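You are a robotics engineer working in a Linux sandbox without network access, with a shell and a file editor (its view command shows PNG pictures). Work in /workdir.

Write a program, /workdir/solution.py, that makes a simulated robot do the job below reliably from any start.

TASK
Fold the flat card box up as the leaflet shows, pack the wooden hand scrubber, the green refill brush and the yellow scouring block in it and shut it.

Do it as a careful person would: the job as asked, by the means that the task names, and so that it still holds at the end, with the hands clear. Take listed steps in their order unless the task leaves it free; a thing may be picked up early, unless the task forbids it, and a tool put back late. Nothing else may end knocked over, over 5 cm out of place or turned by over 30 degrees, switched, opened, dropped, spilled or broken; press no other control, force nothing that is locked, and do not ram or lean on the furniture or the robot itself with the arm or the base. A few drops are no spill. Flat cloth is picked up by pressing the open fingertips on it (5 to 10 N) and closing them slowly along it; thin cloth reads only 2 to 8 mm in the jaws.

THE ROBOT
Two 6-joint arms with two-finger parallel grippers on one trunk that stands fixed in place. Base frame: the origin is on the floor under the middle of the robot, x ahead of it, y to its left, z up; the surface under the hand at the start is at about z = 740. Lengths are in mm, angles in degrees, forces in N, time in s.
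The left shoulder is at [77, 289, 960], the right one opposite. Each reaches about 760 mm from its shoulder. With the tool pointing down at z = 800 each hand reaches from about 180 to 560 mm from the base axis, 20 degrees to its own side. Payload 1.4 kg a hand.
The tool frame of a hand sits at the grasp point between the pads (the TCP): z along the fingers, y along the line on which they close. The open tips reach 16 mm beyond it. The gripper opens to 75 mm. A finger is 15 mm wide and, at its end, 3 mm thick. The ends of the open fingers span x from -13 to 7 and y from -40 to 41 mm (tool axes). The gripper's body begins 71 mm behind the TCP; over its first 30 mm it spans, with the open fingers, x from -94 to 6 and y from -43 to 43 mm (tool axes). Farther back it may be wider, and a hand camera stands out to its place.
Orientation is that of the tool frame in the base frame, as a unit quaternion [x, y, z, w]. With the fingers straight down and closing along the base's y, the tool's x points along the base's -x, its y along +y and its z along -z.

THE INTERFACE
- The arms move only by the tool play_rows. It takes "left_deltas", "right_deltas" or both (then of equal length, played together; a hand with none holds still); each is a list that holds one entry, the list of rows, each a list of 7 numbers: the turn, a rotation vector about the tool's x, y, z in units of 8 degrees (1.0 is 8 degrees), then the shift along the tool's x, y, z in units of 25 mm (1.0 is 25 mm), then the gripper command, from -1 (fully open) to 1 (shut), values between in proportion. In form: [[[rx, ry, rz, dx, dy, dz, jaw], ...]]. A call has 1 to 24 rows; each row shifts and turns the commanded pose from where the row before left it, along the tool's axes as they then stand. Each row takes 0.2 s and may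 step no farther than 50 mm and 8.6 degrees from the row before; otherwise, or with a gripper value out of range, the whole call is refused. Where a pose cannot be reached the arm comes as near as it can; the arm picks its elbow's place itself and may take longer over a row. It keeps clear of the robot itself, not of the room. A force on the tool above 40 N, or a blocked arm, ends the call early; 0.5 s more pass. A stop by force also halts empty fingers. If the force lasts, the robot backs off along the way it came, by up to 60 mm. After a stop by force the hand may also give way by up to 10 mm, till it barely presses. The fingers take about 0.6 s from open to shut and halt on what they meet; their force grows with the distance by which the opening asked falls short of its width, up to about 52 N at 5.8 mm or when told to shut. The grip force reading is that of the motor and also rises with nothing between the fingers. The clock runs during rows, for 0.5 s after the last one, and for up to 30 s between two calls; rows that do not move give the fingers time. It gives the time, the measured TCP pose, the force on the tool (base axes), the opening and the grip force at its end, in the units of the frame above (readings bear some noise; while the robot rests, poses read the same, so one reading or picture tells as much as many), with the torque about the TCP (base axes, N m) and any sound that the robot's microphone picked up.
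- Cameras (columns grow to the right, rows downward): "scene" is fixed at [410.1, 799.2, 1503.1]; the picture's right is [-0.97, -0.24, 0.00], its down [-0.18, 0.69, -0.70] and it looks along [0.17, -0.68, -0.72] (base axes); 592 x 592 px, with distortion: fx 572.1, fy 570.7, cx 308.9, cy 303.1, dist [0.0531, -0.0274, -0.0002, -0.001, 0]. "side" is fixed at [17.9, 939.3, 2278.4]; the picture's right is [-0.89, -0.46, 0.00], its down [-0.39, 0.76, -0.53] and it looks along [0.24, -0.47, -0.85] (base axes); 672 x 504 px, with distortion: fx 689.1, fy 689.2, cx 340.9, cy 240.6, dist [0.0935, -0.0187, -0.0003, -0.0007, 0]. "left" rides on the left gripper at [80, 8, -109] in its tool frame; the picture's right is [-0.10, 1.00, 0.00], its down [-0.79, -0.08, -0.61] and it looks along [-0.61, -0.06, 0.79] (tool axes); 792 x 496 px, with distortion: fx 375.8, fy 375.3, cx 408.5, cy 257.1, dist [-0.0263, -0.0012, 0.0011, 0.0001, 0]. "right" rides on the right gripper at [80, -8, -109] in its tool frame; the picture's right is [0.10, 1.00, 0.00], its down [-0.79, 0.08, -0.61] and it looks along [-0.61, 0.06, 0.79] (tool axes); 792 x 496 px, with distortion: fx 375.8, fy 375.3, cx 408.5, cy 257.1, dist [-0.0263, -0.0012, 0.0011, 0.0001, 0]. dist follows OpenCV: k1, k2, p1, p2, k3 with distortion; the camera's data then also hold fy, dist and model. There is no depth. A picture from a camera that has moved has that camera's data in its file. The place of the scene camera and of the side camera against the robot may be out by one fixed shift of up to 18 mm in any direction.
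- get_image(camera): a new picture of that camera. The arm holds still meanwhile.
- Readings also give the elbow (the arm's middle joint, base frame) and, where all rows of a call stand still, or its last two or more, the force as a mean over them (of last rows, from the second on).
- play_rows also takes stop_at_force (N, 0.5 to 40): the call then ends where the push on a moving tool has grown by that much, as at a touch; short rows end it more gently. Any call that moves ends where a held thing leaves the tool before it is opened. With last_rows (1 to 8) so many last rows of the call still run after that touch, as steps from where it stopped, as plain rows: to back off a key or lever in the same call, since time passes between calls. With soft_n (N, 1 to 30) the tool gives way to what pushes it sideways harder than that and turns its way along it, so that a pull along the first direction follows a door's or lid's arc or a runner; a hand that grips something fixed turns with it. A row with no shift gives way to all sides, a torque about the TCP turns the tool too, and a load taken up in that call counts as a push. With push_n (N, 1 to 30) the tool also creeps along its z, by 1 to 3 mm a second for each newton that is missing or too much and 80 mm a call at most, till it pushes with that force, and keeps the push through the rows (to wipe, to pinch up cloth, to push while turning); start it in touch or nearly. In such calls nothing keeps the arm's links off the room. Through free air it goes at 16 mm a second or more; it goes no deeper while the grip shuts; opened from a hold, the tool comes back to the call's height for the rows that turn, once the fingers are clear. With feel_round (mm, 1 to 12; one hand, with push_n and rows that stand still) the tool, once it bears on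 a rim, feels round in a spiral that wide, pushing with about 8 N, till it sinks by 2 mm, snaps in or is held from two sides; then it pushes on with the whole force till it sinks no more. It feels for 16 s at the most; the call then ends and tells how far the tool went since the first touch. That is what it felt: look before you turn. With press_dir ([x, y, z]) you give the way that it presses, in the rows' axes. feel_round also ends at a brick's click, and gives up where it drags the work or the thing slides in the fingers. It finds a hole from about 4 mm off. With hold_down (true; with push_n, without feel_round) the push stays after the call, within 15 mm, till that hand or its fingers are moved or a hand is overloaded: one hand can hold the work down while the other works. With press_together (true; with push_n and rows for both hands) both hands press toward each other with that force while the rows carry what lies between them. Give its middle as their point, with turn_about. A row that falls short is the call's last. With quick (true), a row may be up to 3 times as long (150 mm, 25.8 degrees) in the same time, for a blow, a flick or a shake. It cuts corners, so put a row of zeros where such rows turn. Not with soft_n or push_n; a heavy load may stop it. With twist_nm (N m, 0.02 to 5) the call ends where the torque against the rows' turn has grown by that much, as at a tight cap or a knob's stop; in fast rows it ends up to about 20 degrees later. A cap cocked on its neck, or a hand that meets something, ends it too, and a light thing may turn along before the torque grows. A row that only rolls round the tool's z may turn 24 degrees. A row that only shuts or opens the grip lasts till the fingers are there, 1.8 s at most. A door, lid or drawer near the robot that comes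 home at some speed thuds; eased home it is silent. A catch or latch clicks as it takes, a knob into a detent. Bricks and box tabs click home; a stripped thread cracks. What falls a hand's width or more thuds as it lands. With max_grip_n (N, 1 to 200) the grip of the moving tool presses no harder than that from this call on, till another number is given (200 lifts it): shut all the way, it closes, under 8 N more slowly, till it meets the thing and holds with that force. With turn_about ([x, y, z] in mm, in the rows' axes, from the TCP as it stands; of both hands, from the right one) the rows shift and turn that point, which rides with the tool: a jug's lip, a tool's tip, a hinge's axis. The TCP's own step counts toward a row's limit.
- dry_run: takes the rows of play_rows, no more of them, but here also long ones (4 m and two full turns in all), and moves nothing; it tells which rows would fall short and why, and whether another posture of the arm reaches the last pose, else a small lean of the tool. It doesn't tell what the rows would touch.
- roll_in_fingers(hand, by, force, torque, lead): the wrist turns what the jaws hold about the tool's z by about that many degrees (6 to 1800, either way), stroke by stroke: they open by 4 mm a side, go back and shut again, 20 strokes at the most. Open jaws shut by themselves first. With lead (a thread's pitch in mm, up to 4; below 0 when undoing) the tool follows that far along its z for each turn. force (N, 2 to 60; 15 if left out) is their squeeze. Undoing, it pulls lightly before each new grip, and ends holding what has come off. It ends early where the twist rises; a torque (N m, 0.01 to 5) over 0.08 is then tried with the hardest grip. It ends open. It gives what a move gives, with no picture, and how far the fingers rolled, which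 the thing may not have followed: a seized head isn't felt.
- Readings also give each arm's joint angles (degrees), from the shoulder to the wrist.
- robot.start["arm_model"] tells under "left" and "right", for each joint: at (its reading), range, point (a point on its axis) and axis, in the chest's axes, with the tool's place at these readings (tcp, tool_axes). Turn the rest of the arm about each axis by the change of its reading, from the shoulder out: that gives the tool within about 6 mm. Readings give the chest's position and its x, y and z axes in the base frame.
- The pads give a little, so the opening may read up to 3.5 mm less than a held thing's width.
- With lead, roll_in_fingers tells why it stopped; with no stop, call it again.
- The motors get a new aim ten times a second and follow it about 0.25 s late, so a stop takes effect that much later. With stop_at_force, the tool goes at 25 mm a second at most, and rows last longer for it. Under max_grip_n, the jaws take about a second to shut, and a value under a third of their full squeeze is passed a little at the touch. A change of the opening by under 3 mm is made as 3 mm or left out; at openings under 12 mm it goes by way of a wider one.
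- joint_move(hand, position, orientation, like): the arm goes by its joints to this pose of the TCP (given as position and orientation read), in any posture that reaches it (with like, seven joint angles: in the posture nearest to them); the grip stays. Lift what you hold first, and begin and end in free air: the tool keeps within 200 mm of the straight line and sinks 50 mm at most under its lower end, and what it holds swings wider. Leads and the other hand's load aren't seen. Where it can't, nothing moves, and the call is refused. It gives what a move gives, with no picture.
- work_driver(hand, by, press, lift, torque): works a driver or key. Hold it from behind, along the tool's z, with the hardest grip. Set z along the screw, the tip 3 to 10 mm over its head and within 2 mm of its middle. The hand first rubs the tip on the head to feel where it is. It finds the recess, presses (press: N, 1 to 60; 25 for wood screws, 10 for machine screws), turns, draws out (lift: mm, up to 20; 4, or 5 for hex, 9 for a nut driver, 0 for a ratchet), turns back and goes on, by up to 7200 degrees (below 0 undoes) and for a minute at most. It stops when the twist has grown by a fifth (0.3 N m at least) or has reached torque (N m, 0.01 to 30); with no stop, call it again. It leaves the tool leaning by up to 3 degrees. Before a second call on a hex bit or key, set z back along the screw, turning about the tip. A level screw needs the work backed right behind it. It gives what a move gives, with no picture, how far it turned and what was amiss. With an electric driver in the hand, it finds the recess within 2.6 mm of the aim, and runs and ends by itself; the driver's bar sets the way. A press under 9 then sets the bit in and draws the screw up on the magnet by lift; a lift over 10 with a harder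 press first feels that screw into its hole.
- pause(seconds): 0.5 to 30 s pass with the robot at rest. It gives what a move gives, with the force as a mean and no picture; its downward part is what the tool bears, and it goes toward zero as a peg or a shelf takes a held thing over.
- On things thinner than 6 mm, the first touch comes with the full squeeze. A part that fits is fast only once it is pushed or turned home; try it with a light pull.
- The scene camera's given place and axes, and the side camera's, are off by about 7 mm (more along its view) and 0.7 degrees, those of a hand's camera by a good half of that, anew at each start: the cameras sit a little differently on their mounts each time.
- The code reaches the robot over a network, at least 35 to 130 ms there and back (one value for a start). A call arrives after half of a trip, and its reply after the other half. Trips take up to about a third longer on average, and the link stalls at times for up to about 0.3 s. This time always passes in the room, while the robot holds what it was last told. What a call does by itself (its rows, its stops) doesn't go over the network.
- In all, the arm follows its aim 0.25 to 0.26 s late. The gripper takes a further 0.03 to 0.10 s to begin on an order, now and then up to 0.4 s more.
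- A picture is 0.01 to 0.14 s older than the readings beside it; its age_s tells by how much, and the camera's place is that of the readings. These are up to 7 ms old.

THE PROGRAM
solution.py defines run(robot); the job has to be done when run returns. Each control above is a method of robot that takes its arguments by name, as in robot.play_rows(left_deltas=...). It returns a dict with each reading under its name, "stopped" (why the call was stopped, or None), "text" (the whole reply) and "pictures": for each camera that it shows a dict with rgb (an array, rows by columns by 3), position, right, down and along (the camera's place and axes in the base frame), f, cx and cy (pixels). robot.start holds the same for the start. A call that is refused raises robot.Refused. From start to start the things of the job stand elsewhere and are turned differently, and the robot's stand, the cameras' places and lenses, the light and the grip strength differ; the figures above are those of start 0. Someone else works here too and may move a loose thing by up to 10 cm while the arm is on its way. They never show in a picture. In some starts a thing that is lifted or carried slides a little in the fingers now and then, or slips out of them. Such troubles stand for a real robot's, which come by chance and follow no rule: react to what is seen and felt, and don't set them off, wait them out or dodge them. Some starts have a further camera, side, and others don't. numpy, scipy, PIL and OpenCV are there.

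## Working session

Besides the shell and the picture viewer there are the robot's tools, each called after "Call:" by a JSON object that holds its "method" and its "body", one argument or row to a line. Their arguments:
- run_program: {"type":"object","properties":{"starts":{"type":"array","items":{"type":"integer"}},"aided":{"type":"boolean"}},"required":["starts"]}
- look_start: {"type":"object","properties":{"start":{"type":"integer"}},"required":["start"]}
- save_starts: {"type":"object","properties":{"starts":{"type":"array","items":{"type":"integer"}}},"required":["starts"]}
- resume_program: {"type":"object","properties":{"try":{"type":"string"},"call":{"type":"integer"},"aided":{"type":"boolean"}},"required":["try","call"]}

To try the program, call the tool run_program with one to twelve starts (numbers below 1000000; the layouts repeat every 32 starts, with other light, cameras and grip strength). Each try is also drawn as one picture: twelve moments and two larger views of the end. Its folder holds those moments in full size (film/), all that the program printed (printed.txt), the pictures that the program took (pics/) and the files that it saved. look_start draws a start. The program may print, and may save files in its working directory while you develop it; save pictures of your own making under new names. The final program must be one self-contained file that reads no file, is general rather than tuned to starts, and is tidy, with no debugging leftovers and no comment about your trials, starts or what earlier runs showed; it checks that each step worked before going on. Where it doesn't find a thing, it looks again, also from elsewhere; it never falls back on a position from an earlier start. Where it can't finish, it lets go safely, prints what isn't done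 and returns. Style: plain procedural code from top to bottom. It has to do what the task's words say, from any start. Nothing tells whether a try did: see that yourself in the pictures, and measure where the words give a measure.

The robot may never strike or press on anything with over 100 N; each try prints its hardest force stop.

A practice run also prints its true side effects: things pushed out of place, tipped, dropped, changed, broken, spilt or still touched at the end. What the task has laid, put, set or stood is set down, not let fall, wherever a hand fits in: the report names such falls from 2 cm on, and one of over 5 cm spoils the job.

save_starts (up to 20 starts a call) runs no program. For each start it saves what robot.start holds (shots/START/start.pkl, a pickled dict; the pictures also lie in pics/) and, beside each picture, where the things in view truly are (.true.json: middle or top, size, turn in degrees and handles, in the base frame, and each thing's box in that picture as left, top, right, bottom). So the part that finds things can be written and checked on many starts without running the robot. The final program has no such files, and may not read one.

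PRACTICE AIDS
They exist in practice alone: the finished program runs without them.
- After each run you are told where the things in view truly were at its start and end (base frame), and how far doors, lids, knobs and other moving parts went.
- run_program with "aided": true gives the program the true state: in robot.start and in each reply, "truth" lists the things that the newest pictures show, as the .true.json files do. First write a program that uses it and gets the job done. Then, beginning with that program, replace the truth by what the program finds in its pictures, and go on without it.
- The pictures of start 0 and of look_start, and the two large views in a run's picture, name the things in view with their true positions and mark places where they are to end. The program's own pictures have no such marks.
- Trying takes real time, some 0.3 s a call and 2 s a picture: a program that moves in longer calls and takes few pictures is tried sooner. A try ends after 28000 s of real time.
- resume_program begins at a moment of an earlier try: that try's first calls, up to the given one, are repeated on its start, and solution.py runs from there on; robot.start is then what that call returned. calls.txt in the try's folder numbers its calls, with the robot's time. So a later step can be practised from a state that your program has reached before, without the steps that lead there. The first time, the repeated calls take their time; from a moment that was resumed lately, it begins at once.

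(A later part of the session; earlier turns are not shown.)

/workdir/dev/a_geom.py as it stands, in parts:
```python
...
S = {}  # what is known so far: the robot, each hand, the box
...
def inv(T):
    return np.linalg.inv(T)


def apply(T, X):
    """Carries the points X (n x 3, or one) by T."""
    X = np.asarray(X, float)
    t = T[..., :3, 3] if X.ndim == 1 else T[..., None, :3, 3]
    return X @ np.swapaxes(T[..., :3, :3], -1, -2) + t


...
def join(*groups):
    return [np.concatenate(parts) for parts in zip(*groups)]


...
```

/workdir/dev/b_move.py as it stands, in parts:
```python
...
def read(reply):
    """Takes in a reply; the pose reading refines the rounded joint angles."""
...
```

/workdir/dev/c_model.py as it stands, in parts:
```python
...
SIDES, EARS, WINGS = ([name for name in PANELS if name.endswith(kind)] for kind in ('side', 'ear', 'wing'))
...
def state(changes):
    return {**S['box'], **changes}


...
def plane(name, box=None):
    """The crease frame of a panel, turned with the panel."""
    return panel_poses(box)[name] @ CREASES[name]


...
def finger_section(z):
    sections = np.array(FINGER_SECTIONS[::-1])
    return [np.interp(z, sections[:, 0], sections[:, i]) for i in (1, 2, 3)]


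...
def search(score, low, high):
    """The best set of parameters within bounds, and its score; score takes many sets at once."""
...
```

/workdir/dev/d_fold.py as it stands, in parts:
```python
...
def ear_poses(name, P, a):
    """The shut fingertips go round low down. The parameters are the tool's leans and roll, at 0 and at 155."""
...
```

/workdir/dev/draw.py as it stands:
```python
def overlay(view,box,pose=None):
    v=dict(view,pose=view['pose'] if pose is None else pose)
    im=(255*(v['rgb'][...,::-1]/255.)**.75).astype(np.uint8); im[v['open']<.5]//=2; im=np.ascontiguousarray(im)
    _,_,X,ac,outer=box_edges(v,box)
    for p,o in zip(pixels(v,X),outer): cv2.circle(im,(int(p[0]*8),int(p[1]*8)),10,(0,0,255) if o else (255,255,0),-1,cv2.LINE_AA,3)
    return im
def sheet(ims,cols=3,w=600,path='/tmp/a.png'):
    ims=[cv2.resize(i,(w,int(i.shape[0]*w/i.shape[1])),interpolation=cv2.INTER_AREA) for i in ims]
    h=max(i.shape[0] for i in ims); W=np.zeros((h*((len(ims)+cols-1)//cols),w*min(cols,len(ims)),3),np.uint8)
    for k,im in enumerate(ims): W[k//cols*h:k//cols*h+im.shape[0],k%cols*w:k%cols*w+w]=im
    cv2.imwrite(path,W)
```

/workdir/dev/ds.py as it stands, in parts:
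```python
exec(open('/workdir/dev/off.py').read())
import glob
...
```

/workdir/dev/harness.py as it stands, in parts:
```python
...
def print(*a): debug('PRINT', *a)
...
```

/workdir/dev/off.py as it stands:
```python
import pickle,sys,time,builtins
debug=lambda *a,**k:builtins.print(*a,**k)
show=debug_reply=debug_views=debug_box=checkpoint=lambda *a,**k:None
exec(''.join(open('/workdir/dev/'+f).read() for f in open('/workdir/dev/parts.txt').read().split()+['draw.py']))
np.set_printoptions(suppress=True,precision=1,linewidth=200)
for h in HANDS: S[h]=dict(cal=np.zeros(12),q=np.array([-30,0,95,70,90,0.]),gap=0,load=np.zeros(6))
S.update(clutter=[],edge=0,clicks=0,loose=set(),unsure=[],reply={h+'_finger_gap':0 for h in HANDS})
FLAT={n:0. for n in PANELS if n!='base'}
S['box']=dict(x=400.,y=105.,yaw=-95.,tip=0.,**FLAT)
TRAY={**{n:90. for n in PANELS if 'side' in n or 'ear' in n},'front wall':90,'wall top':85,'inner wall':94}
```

```bash
cd /workdir; for s in 8 9; do echo "--- $s"; grep -v 'cal view\|spot \|^cal\|glance\|holds\|table tip\|bears tip' runs/055_start$s/log.txt | cut -c1-200 | awk '/CHECKPOINT 3/{c=1} c{n++} !c||n<42' ; done
```

```text
--- 8
blank 299 [411, 337, -140]
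CHECKPOINT 0 107.9 real 113 cpu 20
== right side 151 right [ 16.  -15.   -0.6  25.   38.1] -0.53
    pried err [-14.9  -5.6  -4.4]  tip [169.2  24.4  40.9] F [-7. -1.  0.]
 [36 3.0N r32]PRINT the right hand is far off its path
  #4 look 0.83 at 409 338 -132 err [-10.6   0.8   0.6] RF=1 RB=2
  in place left side -1.9
  place [ 430.   317.5 -132.1] -2.12
  place [ 410.   377.5 -132.1] -4.5
  place [ 430.   437.5 -132.1] -6.71
== left side 151 left [ 10.9 -14.7  -0.7  17.6  28.3] -1.9
    pried err [ 1.4 12.8 -2.6]  tip [-163.6  -19.2   38.9] F [ 5. -0.  1.]
 [4 3.0N r61] [28 1.9N r42] [49 0.8N r37] [66 0.2N r39] [85 0.0N r39] [108 0.0N r37] [132 0.0N r39] [157 0.0N r40]    over err [ 0.9 12.4 -2.8]  tip [-60.9 -17.9  23.4] F [-5.  1. -2.]
  #9 look 0.82 at 409 329 -129 err [-6.9  1.9  0.5] LS=2 LF=1 LB=-1 RB=2
  in place left side -1.9
  place [ 410.   329.2 -128.8] -1.9
  place [ 430.   429.2 -128.8] -4.94
== left side 151 left [  8.1 -15.    0.2  12.2  25. ] -1.9
    pried err [ 9.3  6.4 -3.1]  tip [-164.6  -15.4   38.9] F [ 7. -3.  1.]
 [7 3.0N r81] [31 2.0N r47] [51 0.8N r38] [67 0.2N r42] [85 0.0N r38] [108 0.0N r37] [132 0.0N r39] [158 0.0N r41]    over err [ 9.1  5.9 -3.3]  tip [-59.7 -13.1  20.6] F [-5.  2. -1.]
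  #14 look 0.81 at 401 324 -125 err [-8.9  3.2  0.6] LS=1 LF=1 LB=-1 RB=3(-0)
  in place left side -1.78
  place [ 410.   284.1 -125.2] -0.27
  drag left [  9.2 -40.   -0. ] [-0.  39.9 49.1] -0.0
  #16 look 0.78 at 409 300 -126 err [-9.6  0.3  0.4] LF=1 RF=-1 LB=1 RB=3(0)
== right side 151 right [16.   0.6 -0.5 14.6 37.6] -0.43
    pried err [-7.5  2.3 -0.6] RS=16 RB=0 tip [172.4  13.2  33.9] F [-2.  1. -2.]
 [12 3.0N r41] [35 2.7N r39] [45 3.0N r41] [53 3.6N r40] [65 4.1N r39] [81 4.2N r39] [98 4.2N r39] [118 3.7N r43] [135 4.0N r44] [142 6.1N r45] [144 7.7N r45] [145 8.9N r45] [146 10.0N r46] [148 10.8N
  #21 look 0.88 at 412 298 -125 err [-7.8 -1.3  0.3] RS=85 LF=1 RF=-26 LB=1 RB=-25
  in place left side -2.51
  place [405 120 -95] -0.29
  route [ 412.3  298.2 -125.4] [405 120 -95] [-0.8 -0.2 -4.8] [18. 18. 25. 28. 29. 29. 29. 29. 27. 25. 21. 15.]
  carry left right side [30.   0.3  0.1 -0.4] 2 -0.0
 [1N 2.2] [1N 2.2] [1N 2.2] [1N 2.2]    led tip [97.9  1.5 32.8] F [-5. -5.  3.]
  #23 look 0.82 at 405 127 -95 err [-12.4  -1.6   0.5] RS=83 LF=1 RF=-28 LB=2 RB=-24
== left side 151 left [ 8.   0.   0.5 -0.3 38.1] -0.32
    pried err [-11.1   3.2   2.2]  tip [-168.4   -2.    35.3] F [ 1. -2. -1.]
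 [3 3.0N r49] [24 1.0N r44] [42 0.7N r39] [59 0.4N r40] [77 0.1N r42] [94 0.0N r40] [113 0.0N r40] [130 0.0N r41] [149 0.0N r40] [152 0.0N r41]    over err [-11.5   2.7   2.2]  tip [-61.5  -0.7  22.4]
  #28 look 0.78 at 409 128 -96 err [-10.9   0.1   0.3] LS=1 RS=82 RF=-27 LB=2 RB=-25
== left side 151 left [ 8.   0.   0.5 -0.3 38.1] -0.36
    pried err [-9.9 -0.5  0.4] LS=14 tip [-169.4   -1.9   36.5] F [ 0. -2. -1.]
 [5 3.0N r39] [25 2.3N r43] [40 3.1N r41] [57 3.6N r41] [70 4.4N r41] [91 3.9N r42] [110 3.5N r42] [129 2.5N r40] [141 4.3N r39] [145 6.6N r40] [145 8.3N r40] [148 9.5N r40] [149 10.2N r40] [148 10.8N
  #33 look 0.86 at 411 127 -97 err [-9.5 -1.9  0.4] LS=88 RS=84 LF=-15 RF=-27 LB=-14 RB=-25
CHECKPOINT 1 747.1 real 962 cpu 72
== left front ear 160 left [ -4.6  30.7 101.  -32.7 -21.5 -61.2] -0.82
 [-2 0.5N] [30 0.9N] [63 0.6N] [95 1.5N]PRINT the left hand is far off its path
  #36 look 0.82 at 412 130 -96 err [-9.6  1.   0.5] LS=86 RS=83 LF=54 RF=-26 LB=-14 RB=-26
== left front ear 160 left [  2.5  38.1 112.9 -30.2 -21.9 -45.4] -0.67
 [55 0.3N] [76 0.0N] [97 0.3N] [118 2.1N]PRINT the left hand is far off its path
  #39 look 0.82 at 413 127 -97 err [-8.8 -1.7  0.4] LS=81 RS=84 LF=66 RF=-25 LB=-13 RB=-25
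== left front ear 160 left [ -6.1  29.8  97.7 -30.  -23.3 -36.6] -0.78
 [65 0.0N] [84 0.3N] [103 1.2N] [122 1.3N] [141 1.4N] [160 1.0N]    over err [-7.4 -3.8  0.3] LS=72 LF=164 tip [-77.5 -29.6   8.4] F [ 1.  2. -2.]
  #43 look 0.82 at 412 130 -96 err [-10.2   0.5   0.7] LS=71 RS=83 LF=90 RF=-26 LB=-14 RB=-25
== left back ear 160 left [   5.6   25.7   67.2   -0.1  -15.  -101.3] -0.39
 [-1 0.5N] [31 1.5N] [63 1.5N] [95 1.6N] [128 1.6N] [160 2.0N]    over err [ 7.2 -1.7  0.1] LS=74 LB=166 tip [-81.1  29.9   7.7] F [ 1. -5.  0.]
  #47 look 0.79 at 413 128 -97 err [-8.6 -1.1  0.2] LS=73 RS=83 LF=89 RF=-26 LB=88 RB=-25
== right front ear 160 right [ 13.  -45.  133.6 -35.6   2.5   4.3] -0.56
 [-11 0.4N] [23 0.5N] [57 0.9N] [91 1.2N] [126 2.1N] [160 1.3N]    over err [-8.3 -1.4 -0.6] RS=80 RF=166 tip [ 79.3 -30.8   9.2] F [ 5. -1.  4.]
  #51 look 0.87 at 412 129 -97 err [-9.5 -0.6  0.3] LS=75 RS=77(80) LF=88(91) RF=88(91) LB=88 RB=-25
  in place right back ear -1.47
  place [405 120 -95] -1.35
  place [ 405  120 -111] -1.63
  place [385 120 -79] -1.54
  place [ 385  160 -103] -1.17
  place [365 120 -95] -0.99
  route [412.3 129.1 -96.6] [365 120 -95] [-0.5  0.4 -1.9] [18. 20. 25. 25. 27. 27. 25. 25. 25. 25. 25. 21.]
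  carry right right side [30.  -0.2 -0.1 -0.5] 2 -0.0
 [0N 2.2] [0N 2.2]    led tip [103.   -0.2  31.5] F [-3.  4.  1.]
  #53 look 0.86 at 364 118 -96 err [-9.  -1.9  0.3] LS=74 RS=75 LF=90 RF=88(91) LB=89(86) RB=-19
== right back ear 160 right [ -2.3 -33.6 -16.5   1.6  -4.   73.2] -0.95
 [-6 0.4N] [27 0.4N] [61 0.6N] [94 0.4N] [127 0.2N] [160 0.3N]    over err [-8.3 -1.3  0.5] RS=83 RF=91 LB=86 RB=161 tip [76.3 31.8  4.8] F [-2.  2. -2.]
  #57 look 0.88 at 364 118 -96 err [-9.  -1.9  0.1] LS=74 RS=79(82) LF=88(91) RF=87(91) LB=89(86) RB=92(87)
CHECKPOINT 2 1160.6 real 1485 cpu 111
== left side 93 left left side [30.  -0.1  0.2  0.5] -0.0
 [0N 2.2]    led tip [-93.8  -0.4  31.9] F [-1. -5.  2.]
  #59 look 0.87 at 362 119 -96 err [-9.7  0.3  0.4] LS=90 RS=79(82) LF=88(91) RF=85(91) LB=89 RB=91(87)
== right side 93 right right side [30.  -2.2 -3.3 -0.2] -0.0
 [0N 2.2]    led tip [95.1 -0.8 32.1] F [ 5. -4.  2.]
  #61 look 0.89 at 361 120 -97 err [-9.8 -2.2  0.2] LS=89 RS=89 LF=88(91) RF=87(91) LB=89 RB=91(87)
CHECKPOINT 3 1217.5 real 1541 cpu 114
  in place front wall -8.4
  place [380 200   0] -3.63
  place [400 200 -16] -3.29
  place [340 200   0] -0.81
  route [361.4 120.  -96.9] [340 200   0] [ 1.6 57.   7.8] [45. 45. 40. 46. 40. 36. 34. 18. 16. 20. 18. 15.]
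  carry left right side [30.  -0.2 -0.1 -0.5] 4 -0.0
 [1N 2.2] [1N 2.2] [1N 2.2] [2N 2.2] [2N 2.2] [2N 2.2] [2N 2.2]    led tip [96.4  1.3 30.6] F [ 3. -1. -1.]
  #63 look 0.93 at 336 201 1 err [-7.4 -1.4  0.7] LS=87 RS=89 LF=86(91) RF=89 LB=88 RB=89
== front wall 0 right [ 8.3 12.  -1.  -8.5] -0.81
    pried err [-8.2  1.2  0.7] LF=91 FW=12 WT=26 tip [  -9.4 -184.3   71.6] F [ 3.  4. -1.]
    k1 1N gap 0 tip [  -8.1 -168.1   34.2] F [-1. -0. -2.]
    k2 1N gap 0 err [-8.2  1.4  0.7] LF=91 FW=28 WT=38 IW=5 tip [  -9.8 -141.6   66. ] F [ 1. -2. -3.]
    k3 1N gap 24 tip [  -8.8 -105.1   83.2] F [-3. -5.  2.]
    k4 1N gap 52 tip [ -5.3 -83.8  79.8] F [0. 0. 4.]
    k5 0N gap 56 tip [ -4.5 -63.6  70.7] F [-0. -1.  4.]
    k6 4N gap 53 tip [ -6.3 -57.7  59. ] F [-0. -3.  8.]
    k7 5N gap 48 tip [ -6.8 -57.3  43.9] F [-3. -8.  7.]
    k8 6N gap 38 tip [ -7.2 -60.4  35.8] F [ 1. -4.  9.]
  ODD None stopped in row 7 (right hand): the held thing left the tool; the commanded pose is now the measured one []
    k9 8N gap 27 err [-8.1  1.3  0.8] LS=90 LF=90 FW=90 WT=98 IW=46 tip [ -7.9 -66.1  33.1] F [-0. -8. 10.]
    squeezed gap 16.5 err [-8.2  0.8  0.7] LF=90 FW=90 WT=91 IW=70 tip [ -4.7 -70.8  37.6] F [3. 3. 1.]
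    strip 10 gap 17.6 tip [ -5.7 -71.   34.8] F [-1. -5. 13.]
    strip 20 gap 18.1 tip [ -4.4 -70.4  34.6] F [-1. -2. 23.]
    squeezed gap 14.3 err [-8.2  1.5  0.8] LF=91 FW=90 WT=83 IW=81 tip [ -6.  -71.9  36.9] F [3. 3. 2.]
    strip 10 gap 14.6 tip [ -5.9 -71.6  38.2] F [ 2.  2. 16.]
    strip 20 gap 14.6 tip [ -5.1 -71.1  40. ] F [-1. -0. 22.]
    squeezed gap 13.2 err [-8.2  1.5  0.8] LF=90 FW=90 WT=83 IW=81 tip [ -5.7 -72.8  38.8] F [ 1. -1.  5.]
    strip 10 gap 13.8 tip [ -5.3 -71.8  40.9] F [ 3.  2. 16.]
    strip 20 gap 16.5 tip [ -5.7 -71.5  33.9] F [-0. -1. 21.]
  #72 look 0.79 at 337 201 0 err [-6.6 -0.9  0.6] LS=85(88) RS=92 LF=86(89) RF=89 LB=92(86) RB=89 FW=43(52) WT=88(58) IW=87(52)
== front wall 0 right [ 7.9  3.  -0.4 -8.5] -0.35
    k1 1N gap 0 tip [-11.6 -87.8  13.5] F [ 0.  0. -4.]
    k2 1N gap 0 err [-12.5   2.2   0.3] LS=88 LF=89 LB=86 FW=63 WT=57 IW=52 tip [-10.2 -89.7  17.3] F [-1. -2. -3.]
    k3 2N gap 24 tip [-11.8 -95.7  13. ] F [-3. -8.  1.]
    k4 6N gap 50 tip [-11.3 -98.2  14.9] F [  2. -10.  14.]
    k5 17N gap 54 tip [-10.4 -98.2  18.8] F [ -0. -15.  21.]
    k6 17N gap 55 tip [ -9.1 -99.2  17.3] F [ -5. -21.  16.]
    k7 11N gap 48 tip [  -7.9 -100.8   11. ] F [ -4. -14.  10.]
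    k8 9N gap 39 tip [  -7.6 -103.6    9.7] F [ -3. -17.   4.]
    k9 11N gap 25 err [-13.2  -1.3   0.1] RS=90 LF=104 RF=104 LB=86 FW=91 WT=56 IW=51 tip [  -7.  -105.7   16.2] F [ -0. -16.   6.]
--- 9
blank 285 [399, 199, -87]
CHECKPOINT 0 106.6 real 118 cpu 19
== left side 151 left [ 8.   0.   0.5 -0.3 38.1] -0.42
    pried err [ 9.5 -0.4  0.3] LS=20 tip [-166.4   -3.4   37.3] F [ 1. -5.  1.]
 [7 3.0N r38] [28 1.7N r42] [43 1.9N r39] [54 2.8N r39] [67 3.7N r39] [83 4.4N r38] [102 4.1N r41] [120 2.9N r41] [136 3.6N r41] [144 6.8N r41] [146 8.7N r41] [148 10.1N r41] [154 9.6N r41]    over er
  #5 look 0.82 at 381 199 -87 err [9.6 2.  0.2] LS=90 LF=-26 LB=-27
== right side 151 right [ 8.1  0.1 -0.4  0.9 38. ] -0.45
    pried err [8.3 1.2 0.1] RS=20 tip [167.5   0.   35.2] F [-5.  5. -1.]
 [12 3.0N r38] [33 2.6N r42] [47 2.9N r40] [54 3.8N r40] [69 4.8N r39] [87 4.7N r40] [106 4.5N r40] [125 4.2N r41] [139 5.8N r42] [142 8.0N r42] [145 9.5N r42] [145 10.7N r43] [149 11.6N r43] [155 10.
  #10 look 0.87 at 379 196 -88 err [7.4 1.3 0.2] LS=91 RS=91 LF=-26 RF=-34 LB=-28 RB=-35
CHECKPOINT 1 300.1 real 391 cpu 27
== left back ear 160 left [ -2.9  32.8  54.1   6.5  -6.5 -48. ] -0.43
 [-13 0.0N] [22 0.9N] [56 0.5N] [91 0.9N] [125 0.7N] [160 0.5N]    over err [10.6  1.8  0.4] LS=82 LB=159 tip [-74.9  29.6   5.9] F [ 0.  5. -2.]
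  #14 look 0.86 at 380 196 -88 err [8.7 0.6 0.2] LS=81 RS=91 LF=-29 RF=-34 LB=89(87) RB=-34
  in place right front ear -1.07
  place [405 140 -87] -1.0
  place [ 425  140 -103] -0.71
  route [380.4 196.  -87.9] [ 425  140 -103] [1.5 7.3 8.8] [18. 21. 21. 21. 21. 18. 18. 22. 22. 25. 28. 18.]
  carry left right side [30.  -0.2 -0.1 -0.5] 2 -0.0
 [0N 2.0] [0N 2.0]    led tip [95.1  0.4 32.6] F [ 1.  5. -1.]
  #16 look 0.86 at 426 144 -103 err [ 7.3  2.1 -0. ] LS=82 RS=88 LF=-25 RF=-35 LB=88 RB=-33
== left front ear 160 left [-10.6  32.4  60.2 -27.  -25.2   2. ] -0.84
 [-11 0.0N] [23 0.0N] [57 0.7N] [92 1.5N]PRINT the left hand is far off its path
  #19 look 0.84 at 427 145 -103 err [7.2 1.9 0.1] LS=90 RS=88 LF=49 RF=-35 LB=89 RB=-33
== left front ear 160 left [ -7.2  36.4  83.  -27.7 -23.6 -26.3] -0.8
 [51 0.3N] [73 0.1N] [94 0.6N] [116 2.0N]PRINT the left hand is far off its path
  #22 look 0.84 at 431 144 -103 err [ 9.5 -0.6 -0. ] LS=88 RS=88 LF=61(64) RF=-33 LB=90(86) RB=-34
== left front ear 160 left [ -0.6  34.9  78.3 -29.6 -21.1  -5.8] -0.74
 [61 0.1N] [81 0.5N] [101 0.7N] [120 2.0N] [140 5.2N] [160 2.8N]    over err [ 5.7 -0.5  1.5] LS=70 LF=166 LB=86 tip [-84.3 -34.    8.8] F [0. 1. 1.]
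  #26 look 0.80 at 434 149 -104 err [8.2 2.3 0.2] LS=74 RS=89 LF=90(95) RF=-34 LB=89 RB=-33
== right front ear 160 right [ -0.9 -45.  124.7 -22.8   5.7  27.2] -0.54
 [-18 0.2N] [17 0.2N] [53 0.7N] [89 0.9N] [124 1.3N] [160 1.1N]    over err [11.2  2.3 -0.2] RS=82 LF=95 RF=159 tip [ 76.5 -31.4   8.7] F [ 4. -2.  1.]
  #30 look 0.91 at 436 148 -104 err [9.9 1.4 0. ] LS=74 RS=78(82) LF=91(95) RF=84(86) LB=88 RB=-33
  in place right back ear -1.59
  place [405 140 -87] -1.6
  place [ 425  140 -103] -1.36
  place [425 100 -79] -1.58
  place [ 385  160 -103] -0.95
  route [ 435.7  148.4 -104.1] [ 385  160 -103] [0.3 0.  0.9] [21. 25. 27. 27. 27. 25. 25. 22. 21. 20. 18. 16.]
  carry left right side [30.   0.1 -0.  -0.5] 2 -0.0
 [0N 2.0] [1N 2.0]    led tip [101.2  -1.1  31.3] F [-3. -4.  1.]
  #32 look 0.90 at 385 164 -103 err [8.3 1.1 0.1] LS=74 RS=77 LF=91(95) RF=84(86) LB=89(86) RB=-27
== right back ear 160 right [ -6.  -37.3 -10.2  -5.3   2.9 -18.9] -0.94
 [-13 0.2N] [22 0.1N] [56 0.4N] [91 1.0N] [125 1.0N] [160 0.9N]    over err [10.7 -0.4  0.3] LF=95 RF=86 LB=86 RB=165 tip [81.1 29.2  6.7] F [-4.  3. -3.]
  #36 look 0.92 at 387 163 -103 err [9.2 1.2 0.1] LS=74 RS=72 LF=90(95) RF=84(86) LB=89(86) RB=96(92)
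CHECKPOINT 2 755.9 real 964 cpu 74
== left side 93 left left side [30.  -0.1  0.2  0.5] -0.0
 [0N 2.0]    led tip [-92.9  -0.3  31.6] F [-1.  5. -1.]
  #38 look 0.88 at 383 163 -103 err [8.1 1.5 0.5] LS=91 RS=75 LF=90(95) RF=84(86) LB=90(86) RB=95(92)
== right side 93 left right side [30.   0.3  0.1 -0.4] -0.0
 [1N 2.0]    led tip [94.7  1.8 32.7] F [1. 4. 1.]
  #40 look 0.87 at 380 164 -103 err [7.6 0.6 0.1] LS=92 RS=90 LF=91(95) RF=84(86) LB=90(86) RB=98(92)
CHECKPOINT 3 822.6 real 1034 cpu 77
  in place front wall -8.71
  place [380 160   0] -0.94
  route [ 379.5  163.7 -103.1] [380 160   0] [44.5 35.8  7.1] [18. 18. 40. 57. 64. 60. 45. 35. 27. 20. 18. 15.]
  carry left right side [30.   0.1 -0.  -0.4] 4 -0.0
 [0N 2.0] [1N 2.0] [1N 2.0] [1N 2.0] [1N 2.0] [1N 2.0] [2N 2.0]    led tip [97.6  0.6 32.5] F [2. 1. 3.]
  #42 look 0.89 at 380 157 0 err [ 9.7 -0.4  0.6] LS=89 RS=92 LF=90(94) RF=85 LB=84 RB=93
== front wall 0 right [  8.4   7.6  -0.2 -11.9] -1.01
    pried err [8.5 1.5 0.4] LF=94 WT=12 tip [ -13.6 -182.1   70.8] F [ 5.  3. -0.]
    k1 4N gap 0 tip [ -12.5 -170.    34.3] F [-2. -5.  1.]
    k2 2N gap 0 err [8.2 1.7 0.4] LF=94 FW=34 WT=30 IW=8 tip [ -13.5 -137.8   68. ] F [ 0. -2. -3.]
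    k3 2N gap 24 tip [ -12.6 -103.1   84.4] F [-5. -3.  1.]
    k4 1N gap 52 tip [-11.6 -80.8  80.9] F [-4. -4.  2.]
    k5 2N gap 55 tip [-11.3 -65.3  69.7] F [ 0. -1.  5.]
    k6 3N gap 55 tip [-11.4 -56.4  59.1] F [-4. -6.  6.]
    k7 5N gap 50 tip [-11.6 -56.3  45.8] F [-0. -3.  7.]
    k8 6N gap 37 tip [-12.4 -59.3  36.8] F [ -6. -10.   8.]
  ODD None stopped in row 7 (right hand): the held thing left the tool; the commanded pose is now the measured one []
    k9 9N gap 27 err [8.1 1.9 0.4] RF=91 FW=90 WT=98 IW=47 tip [-12.6 -64.6  31.6] F [ 3. -0.  9.]
    squeezed gap 16.6 err [8.1 1.2 0.4] RF=90 FW=89 WT=90 IW=72 tip [ -9.2 -69.7  35.7] F [3. 2. 0.]
    strip 10 gap 17.6 tip [-10.  -70.5  32.4] F [-1. -2. 13.]
    strip 20 gap 18.0 tip [ -7.8 -71.4  33.6] F [ 0.  1. 21.]
  ODD None stopped in row 5 (right hand): the held thing left the tool; the commanded pose is now the measured one []
    squeezed gap 14.4 err [7.9 2.1 0.5] RF=90 FW=90 WT=81 IW=84 tip [-10.4 -71.   34.6] F [3. 2. 1.]
    strip 10 gap 14.6 tip [ -9.7 -71.4  35.9] F [-3. -4. 14.]
    strip 20 gap 14.8 tip [ -8.  -72.7  37.5] F [-0. -2. 24.]
    squeezed gap 13.6 err [7.6 2.4 0.3] RF=90 FW=90 WT=81 IW=84 tip [-10.4 -72.2  36.9] F [ 0. -0.  4.]
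    strip 10 gap 14.0 tip [-10.  -72.1  38.9] F [ 3.  1. 15.]
    strip 20 gap 14.0 tip [ -9.4 -71.3  41. ] F [-2. -4. 23.]
  ODD None stopped in row 6 (right hand): the held thing left the tool; the commanded pose is now the measured one []
  #51 look 0.77 at 382 152 0 err [10.4 -3.8  0.4] LS=87(90) RS=94 LF=93(89) RF=82 LB=87 RB=89 FW=83(52) WT=90(58) IW=90(50)
== front wall 0 right [ 8.3  0.5 -0.4 -0.1] -0.17
    pried err [9.  0.7 0.1] LS=90 RS=90 RF=88 FW=52 WT=58 IW=50 tip [  -1.4 -181.1   74.8] F [ 5.  5. -0.]
    k1 1N gap 0 tip [ -2.7 -81.7   7.9] F [-1. -3. -5.]
    k2 2N gap 0 err [8.7 0.7 0.3] LS=90 RS=90 RF=88 FW=67 WT=58 IW=50 tip [ -4.8 -84.4  15.1] F [-1. -3. -6.]
    k3 3N gap 24 tip [ -5.4 -94.8  11.9] F [-1. -4. -5.]
    k4 3N gap 51 tip [ -4.9 -97.6  14.3] F [ 0. -5.  6.]
    k5 9N gap 56 tip [ -4.  -98.3  18.9] F [ -2. -13.  16.]
    k6 13N gap 52 tip [  0.2 -97.7  15.6] F [ -7. -14.  13.]
    k7 9N gap 48 tip [  2.8 -99.7  11. ] F [ -6. -11.   9.]
    k8 9N gap 37 tip [  4.5 -99.2  12.6] F [ -4. -14.   6.]
```

```bash
cd /workdir; grep -v 'cal view\|spot \|^cal\|glance\|holds\|table tip\|bears tip\|^ \[' runs/055_start0/log.txt | cut -c1-170 | tail -62 | head -60; grep -v 'cal view\|spot \|^cal\|glance\|holds\|table tip\|bears tip' runs/055_start10/log.txt | cut -c1-170 | sed -n 13,42p
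```

```text
  #21 look 0.71 at 406 119 -95 err [-7.1 -2.1 -0.1] LS=80 RS=87(89) LF=33 RF=-21 LB=88 RB=-20
  in place left front ear -1.03
  place [405 100 -95] -0.68
  route [406.2 118.8 -94.8] [405 100 -95] [ 1.  -1.1 -0.3] [32. 32. 35. 35. 35. 35. 30. 30. 30. 30. 25. 25.]
  carry left right side [30.   0.2 -0.  -0.6] 2 -0.0
  #23 look 0.82 at 404 102 -95 err [-7.  -1.7 -0.2] LS=81 RS=83(86) LF=32(35) RF=-25(-22) LB=90(86) RB=-20
== left front ear 160 left [  4.1  30.8  64.8 -33.5 -20.    2.1] -0.93
  #26 look 0.74 at 405 103 -95 err [-6.5 -1.1  0.1] LS=85 RS=83(86) LF=40 RF=-21 LB=90(86) RB=-20
== left front ear 160 left [  3.9  36.9  55.1 -38.  -19.7  13.7] -0.68
PRINT the left arm was held up
  #29 look 0.73 at 405 104 -95 err [-7.3 -0.1  0. ] LS=81 RS=83(86) LF=42 RF=-21 LB=91(86) RB=-19
== left front ear 160 left [  2.4  32.9  72.9 -33.9 -26.6  -6.1] -0.82
  #32 look 0.75 at 407 101 -95 err [-6.  -3.8 -0.2] LS=86 RS=84 LF=49 RF=-20 LB=90(86) RB=-20
== left front ear 160 left [  2.   33.6  53.6 -35.3 -18.2   9.9] -0.76
  #35 look 0.76 at 407 104 -95 err [-5.8 -1.1  0.1] LS=85 RS=83(86) LF=47(50) RF=-23 LB=90(86) RB=-19
== right back ear 160 right [  3.8 -37.5 -69.9  -4.5   5.4  38. ] -0.76
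  #39 look 0.81 at 405 103 -95 err [-7.7 -1.3  0. ] LS=84 RS=75 LF=50 RF=-26(-21) LB=89 RB=92(90)
  in place left front ear -1.33
  place [405 100 -95] -1.01
  place [ 405  100 -111] -0.66
  route [405.3 103.2 -95.1] [ 405  100 -111] [ 0.6  0.6 -0.3] [20. 25. 25. 30. 32. 32. 29. 25. 28. 25. 27. 25.]
  carry right right side [30.  -0.2 -0.1 -0.5] 2 -0.0
  #41 look 0.71 at 408 97 -112 err [-6.3 -2.7 -0.3] LS=85 RS=74 LF=48 RF=-26(-19) LB=88 RB=92
== left front ear 160 left [  2.4  26.1  95.3 -37.5 -12.4 -21. ] -0.65
  #45 look 0.64 at 408 99 -112 err [-6.8 -1.  -0.2] LS=73 RS=74 LF=83 RF=-28(-19) LB=87 RB=91
  in place right front ear -1.95
  place [405 120 -95] -1.41
  place [ 385   80 -103] -3.32
  place [ 425   80 -103] -1.96
  place [405 120 -79] -1.3
  place [425 160 -87] -0.47
  route [ 407.5   99.2 -111.7] [425 160 -87] [1.2 0.9 1.4] [25. 22. 25. 21. 21. 18. 21. 21. 21. 18. 18. 18.]
  carry right right side [30.   0.1  0.  -0.5] 2 -0.0
  #47 look 0.83 at 424 160 -87 err [-7.2 -1.7 -0.2] LS=72 RS=73 LF=82 RF=-17 LB=88 RB=91
== right front ear 160 right [ 20.6 -44.6 140.5 -36.   -6.3  -8.4] -0.53
  #51 look 0.83 at 426 160 -87 err [-5.2 -2.  -0.3] LS=73 RS=70 LF=82 RF=90(94) LB=89(86) RB=93(89)
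CHECKPOINT 2 1047.7 real 1321 cpu 107
== left side 93 left left side [30.  -0.1  0.2  0.5] -0.0
  #53 look 0.82 at 426 159 -86 err [-6.1 -1.7  0.2] LS=89 RS=72 LF=82(85) RF=90(94) LB=90(86) RB=92(89)
== right side 93 left right side [30.  -0.8 -9.1 -0.4] -0.01
  #55 look 0.81 at 423 159 -86 err [-7.2 -3.7 -0.2] LS=90 RS=88 LF=82(85) RF=90(94) LB=90(86) RB=94(89)
CHECKPOINT 3 1119.8 real 1393 cpu 110
  in place front wall -7.24
  place [380 160  -8] -0.27
  route [422.8 159.2 -86.4] [380 160  -8] [ 1.2 -0.   3.7] [25. 32. 25. 18. 36. 43. 46. 49. 46. 36. 32. 15.]
  carry left left side [30.  -0.2 -0.1  0.4] 4 -0.0
  #57 look 0.73 at 381 161 -7 err [-4.6 -2.6  0.3] LS=87 RS=92(90) LF=80(85) RF=91 LB=85 RB=92
== front wall 0 right [ 8.2  6.8 -0.4 -2.3] -0.28
    pried err [-6.6 -0.9  0.8] RS=90 LF=84 RB=89 FW=7 WT=28 tip [  -2.3 -182.9   69.1] F [ 1.  4. -0.]
    k1 1N gap 0 tip [  -1.7 -168.2   33.3] F [ 0. -2. -3.]
    k2 2N gap 0 err [-6.4 -0.8  0.9] RS=90 LF=84 RB=89 FW=24 WT=45 IW=5 tip [  -3.4 -142.3   65.7] F [ 0. -3. -3.]
    k3 1N gap 24 tip [  -4.7 -104.4   84.2] F [-3. -6.  2.]
    k4 1N gap 52 tip [ -0.7 -84.6  79.6] F [-0.  0.  5.]
    k5 3N gap 54 tip [ -3.8 -60.   77.3] F [-1. -2.  9.]
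    k6 9N gap 54 tip [ -4.2 -51.1  75. ] F [-3. -8. 17.]
    k7 16N gap 50 tip [ -4.2 -48.6  69.6] F [-2. -8. 20.]
PRINT the right hand is far off its path
  #62 look 0.21 at 375 181 1 err [88.3 79.5  0.9] LS=88 RS=87(89) LF=82(85) RF=89(92) LB=85 RB=90 FW=92(29) WT=0(11) IW=0(-5)
  #63 look 0.12 at 390 171 -8 err [126.1  36.8   4.9] LS=84(87) RS=85(89) LF=75(85) RF=91 LB=85 RB=90 FW=78(40) WT=64(15) IW=64(-4)
  #64 look 0.13 at 237 166 2 err [-52.  194.7 -59.9] LS=88 RS=93(89) LF=78(86) RF=92 LB=85 RB=93(88) FW=29(24) WT=46(9) IW=47(-5)
 [-6 0.3N] [27 1.2N] [61 1.1N] [94 1.4N] [127 1.2N] [160 0.8N]    over err [ 3.1 -5.7 -0.6] LS=80 RS=91 LB=159 tip [-76.5  31.8   4.5] F [ 1.  3. -2.]
  #14 look 0.90 at 442 141 -76 err [ 9.2 -5.2 -0.3] LS=78 RS=91 LF=-21 RF=-29 LB=91(88) RB=-31
== right front ear 160 right [-11.7 -31.7 -40.3 -37.7   9.1  33. ] -0.71
 [-15 0.0N] [20 0.1N] [55 0.6N] [90 2.7N]PRINT the right hand is far off its path
  #17 look 0.85 at 460 139 -71 err [ 7.3 -7.7 -0.8] LS=79 RS=93 LF=-19 RF=32 LB=91(87) RB=-30
== left front ear 160 left [-13.   44.1 -96.5 -16.7  -1.1 -31.6] -0.99
  ODD None stopped in row 2 (left hand): the force on the tool passed its limit at 57 N (the readings are from after the stop); the commanded pose is now the measured one
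PRINT the left arm was held up
  #20 look 0.89 at 460 139 -71 err [ 7.7 -6.9 -0.5] LS=77(80) RS=92 LF=-19 RF=33 LB=90(87) RB=-30
== right front ear 160 right [-10.4 -32.9 -34.  -37.9  -0.9  45.4] -0.54
 [38 0.2N] [62 0.6N] [87 2.5N]PRINT the right hand is far off its path
  #23 look 0.82 at 470 143 -68 err [ 8.2 -7.1 -0.5] LS=80 RS=91 LF=-18 RF=41 LB=90(87) RB=-30
== right front ear 160 right [ -8.3 -33.  -40.2 -36.7   8.8  57.8] -0.74
 [44 0.0N] [68 0.8N]PRINT the right hand is far off its path
  #26 look 0.87 at 471 143 -68 err [ 7.7 -7.7 -0.7] LS=80 RS=93 LF=-18 RF=41 LB=90(87) RB=-31
== right front ear 160 right [-17.5 -42.1 -22.4 -28.7 -10.7  79.5] -0.93
 [45 0.2N] [68 0.7N]PRINT the right hand is far off its path
  #29 look 0.84 at 472 143 -68 err [ 8.9 -7.4 -0.7] LS=80 RS=90 LF=-17 RF=41 LB=90(87) RB=-30
== left front ear 160 left [-16.   23.4  76.5 -33.8 -30.7 -27.4] -0.93
 [-4 0.4N] [29 0.4N] [61 1.2N]PRINT the left hand is far off its path
  #32 look 0.94 at 473 145 -68 err [10.2 -5.3 -0.5] LS=87 RS=92 LF=33 RF=44 LB=90(87) RB=-30
== left front ear 160 left [-16.5  25.6  76.3 -36.2 -32.4 -23.9] -0.92
 [38 1.9N]  ODD None stopped in row 3 (left hand): the force on the tool passed its limit at 47 N (the readings are from after the stop); the commanded pose is now the me
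PRINT the left arm was held up
  #35 look 0.92 at 474 143 -67 err [ 8.8 -6.1 -0.4] LS=87 RS=92 LF=34 RF=43 LB=90(87) RB=-30
== left front ear 160 left [-25.   18.7  69.6 -36.6 -27.  -27.2] -0.85
  ODD None stopped in row 2 (left hand): the force on the tool passed its limit at 47 N (the readings are from after the stop); the commanded pose is now the measured one
PRINT the left arm was held up
  #38 look 0.90 at 476 143 -67 err [ 9.7 -6.3 -0.5] LS=87 RS=92 LF=34 RF=42 LB=91(87) RB=-29
== right front ear 160 right [-13.8 -35.4 -35.  -36.1  -7.7  55.7] -0.55
```

View /workdir/runs/055_start0/film.png

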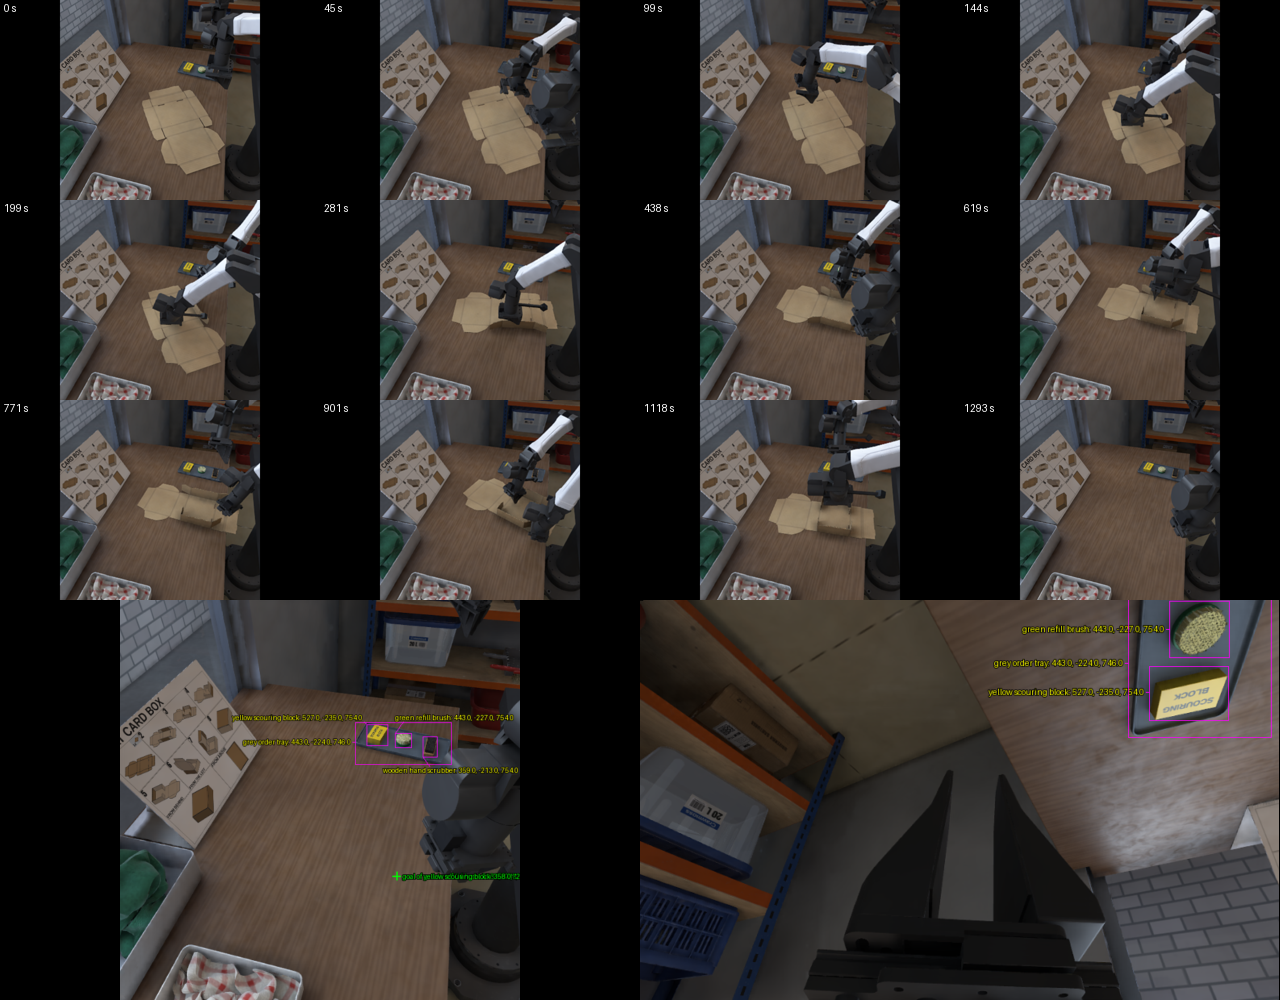

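```bash
cd /workdir/dev; cat > t8.py <<'E'
exec(open('/workdir/dev/off.py').read())
import re,glob
a=np.array([0,30,55,70,85,100,115,130,145])
print(a)
for f in sorted(glob.glob('/workdir/runs/05[45]*/log.txt')):
    L=open(f).read().split('\n'); seen=set()
    for i,l in enumerate(L):
        m=re.match(r'== (\w+ \w+ ear) 160 (\w+) \[(?:array\(\[)?([^\]]*)\]',l)
        if not m: continue
        P=np.array(m[3].replace(',',' ').split(),float); name=m[1]
        prev=[x for x in L[:i] if ' look ' in x][-1]; x,y,yaw=map(float,re.search(r'at (\S+) (\S+) (\S+)',prev).groups())
        side=float(re.search(name[0].upper()+r'S=(\d+)',prev)[1])
        nxt=[x for x in L[i:i+7] if x.startswith(' [') or 'ODD' in x][0]
        ok='over' in nxt
        if (name,ok) in seen or 'ODD' in nxt[:8]: continue
        seen.add((name,ok))
        S['box'].update(x=x,y=y,yaw=yaw,**dict.fromkeys(SIDES,89))
        planes=plane(name,state({name:a})); T=ear_poses(name,P,a)
        x0,x1,th=finger_section(-29); C=[(x,y,-29) for x in (x0,x1) for y in (-th,th)]
        X=apply(inv(planes)@T,C); sp=-X[...,2].max(1); rr=X[np.arange(len(a)),X[...,2].argmax(1),0]
        F=re.findall(r'([\d.]+)N',nxt)
        print(f[14:25],'%-15s'%name,'OK  ' if ok else 'FAIL',int(side),sp.round().astype(int),'r',rr[2:7].round().astype(int),' '.join(F))
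E
python3 t8.py
```

```text
[  0  30  55  70  85 100 115 130 145]
054_start1/ left back ear   OK   91 [16 10  6  0 -4 -6 -5 -3  0] r [26 30 34 40 45] 0.2 0.7 0.6 1.2 0.5 0.5
054_start1/ right back ear  OK   85 [ 24  14   4  -2  -6  -9 -11 -10  -8] r [31 33 37 41 46] 0.3 0.6 0.6 0.9 0.6 0.4
054_start1/ left front ear  FAIL 81 [ 20  18   8   4   3   4  -7 -12 -11] r [37 42 49  8 17] 0.0 0.2 0.6 0.5 2.3
054_start1/ right front ear OK   73 [ 26  18  13   2  -6 -11 -12 -10  -7] r [ 2  6 13 22 31] 0.8 0.7 0.9 3.2 5.2 3.9
054_start12 left front ear  OK   89 [23 14  5  4  5 -5 -8 -6  1] r [41 49  9 18 30] 0.0 0.2 0.6 1.0 4.9 3.7
054_start12 left back ear   OK   79 [24 17  9  4 -1 -3 -5 -5 -5] r [21 23 25 29 32] 0.1 0.3 0.4 0.5 0.5 0.3
054_start12 right back ear  OK   85 [26 17  6  0 -5 -8 -9 -8 -6] r [34 35 39 43 49] 0.3 0.3 0.4 0.4 0.4 0.8
054_start12 right front ear OK   75 [21 11  3  2  2  3  5  7  3] r [27 31 34 37 37] 0.2 0.4 1.1 1.1 1.8 2.3
054_start8/ left back ear   OK   88 [22 13  5  0 -3 -5 -5 -4 -1] r [23 26 30 34 38] 0.0 1.3 0.9 1.2 0.6 0.9
054_start8/ right back ear  OK   79 [ 25  16   7   1  -3  -7 -10 -11 -11] r [29 29 32 35 39] 0.0 0.5 0.7 0.7 0.6 0.8
054_start8/ left front ear  OK   72 [ 25  21  16   6  -3  -8 -10  -8 -10] r [ 5  8 14 22 31] 0.1 0.5 1.0 2.2 1.8 1.7
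055_start0/ left front ear  FAIL 89 [21 11  7 -2 -7 -9 -9 -6 -2] r [50  8 15 22 29] 0.0 0.8 0.8 2.6
055_start0/ left back ear   OK   84 [19 13  5  1 -2 -3 -2 -1  2] r [27 30 33 36 39] 0.1 0.6 0.3 0.3 0.5 0.8
055_start0/ right back ear  OK   83 [ 22  18   6  -1  -7 -10 -12 -10  -7] r [26 28 33 39 45] 0.4 0.4 0.6 1.3 0.7 1.2
055_start0/ left front ear  OK   85 [12 11  5  5  7 12  8  3  0] r [45 50 54 58 13] 0.3 0.6 0.6 0.9 2.7 3.0
055_start0/ right front ear OK   73 [13 10  6  3  2  3  5  8  6] r [23 28 32 35 37] 0.5 0.6 1.1 2.3 2.1 2.3
055_start10 left back ear   OK   89 [15 13  6  1 -3 -5 -5 -4 -2] r [30 32 35 39 43] 0.3 1.2 1.1 1.4 1.2 0.8
055_start10 right front ear FAIL 91 [14 13  8 -2 -8 -9 -7 -7 -4] r [15 22 30 40 50] 0.0 0.1 0.6 2.7
055_start10 left front ear  FAIL 80 [14 10  5 -3 -8 -8 -5 -4 -3] r [11 18 27 36 44] 0.4 0.4 1.2
055_start10 right front ear OK   92 [13 16 11  1 -5 -6 -8 -9 -6] r [17 23 32 41 27] 0.1 0.3 2.1 1.6 0.7 0.6
055_start12 left back ear   OK   89 [14 11  7  2 -1 -2 -3 -1  0] r [29 31 34 38 41] 0.1 0.1 0.3 0.6 0.2 0.3
055_start12 left front ear  FAIL 82 [ 14   7   2   1   2  -7 -12 -13 -10] r [49 55 13 20 30] 0.0 0.3 0.3 1.0
055_start8/ left front ear  FAIL 88 [17 11  6  7  3 -5 -9 -7 -3] r [49 54 13 22 33] 0.5 0.9 0.6 1.5
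055_start8/ left front ear  OK   81 [17 11  5  6  8  0 -5 -6 -3] r [48 53 58 17 25] 0.0 0.3 1.2 1.3 1.4 1.0
055_start8/ left back ear   OK   71 [14  9  3  0 -3 -4 -3 -1  2] r [30 32 35 39 42] 0.5 1.5 1.5 1.6 1.6 2.0
055_start8/ right front ear OK   83 [12 11  4  2  2  4  8  8  5] r [26 31 36 40 42] 0.4 0.5 0.9 1.2 2.1 1.3
055_start8/ right back ear  OK   75 [18 10  2 -2 -5 -7 -8 -7 -5] r [35 37 40 44 48] 0.4 0.4 0.6 0.4 0.2 0.3
055_start9/ left back ear   OK   91 [18 11  6  1 -3 -6 -6 -5 -3] r [25 27 31 35 40] 0.0 0.9 0.5 0.9 0.7 0.5
055_start9/ left front ear  FAIL 82 [17 10  7  7  2 -4 -7 -7 -4] r [54 58 15 22 30] 0.0 0.0 0.7 1.5
055_start9/ left front ear  OK   88 [22 12  6  5  7  1 -3 -5 -4] r [46 51 56 13 20] 0.1 0.5 0.7 2.0 5.2 2.8
055_start9/ right front ear OK   89 [11 15  5  1  1  2  4  1  0] r [28 33 39 44 24] 0.2 0.2 0.7 0.9 1.3 1.1
055_start9/ right back ear  OK   77 [ 20  12   3  -1  -3  -9 -13 -13 -11] r [38 42 24 30 38] 0.2 0.1 0.4 1.0 1.0 0.9
```

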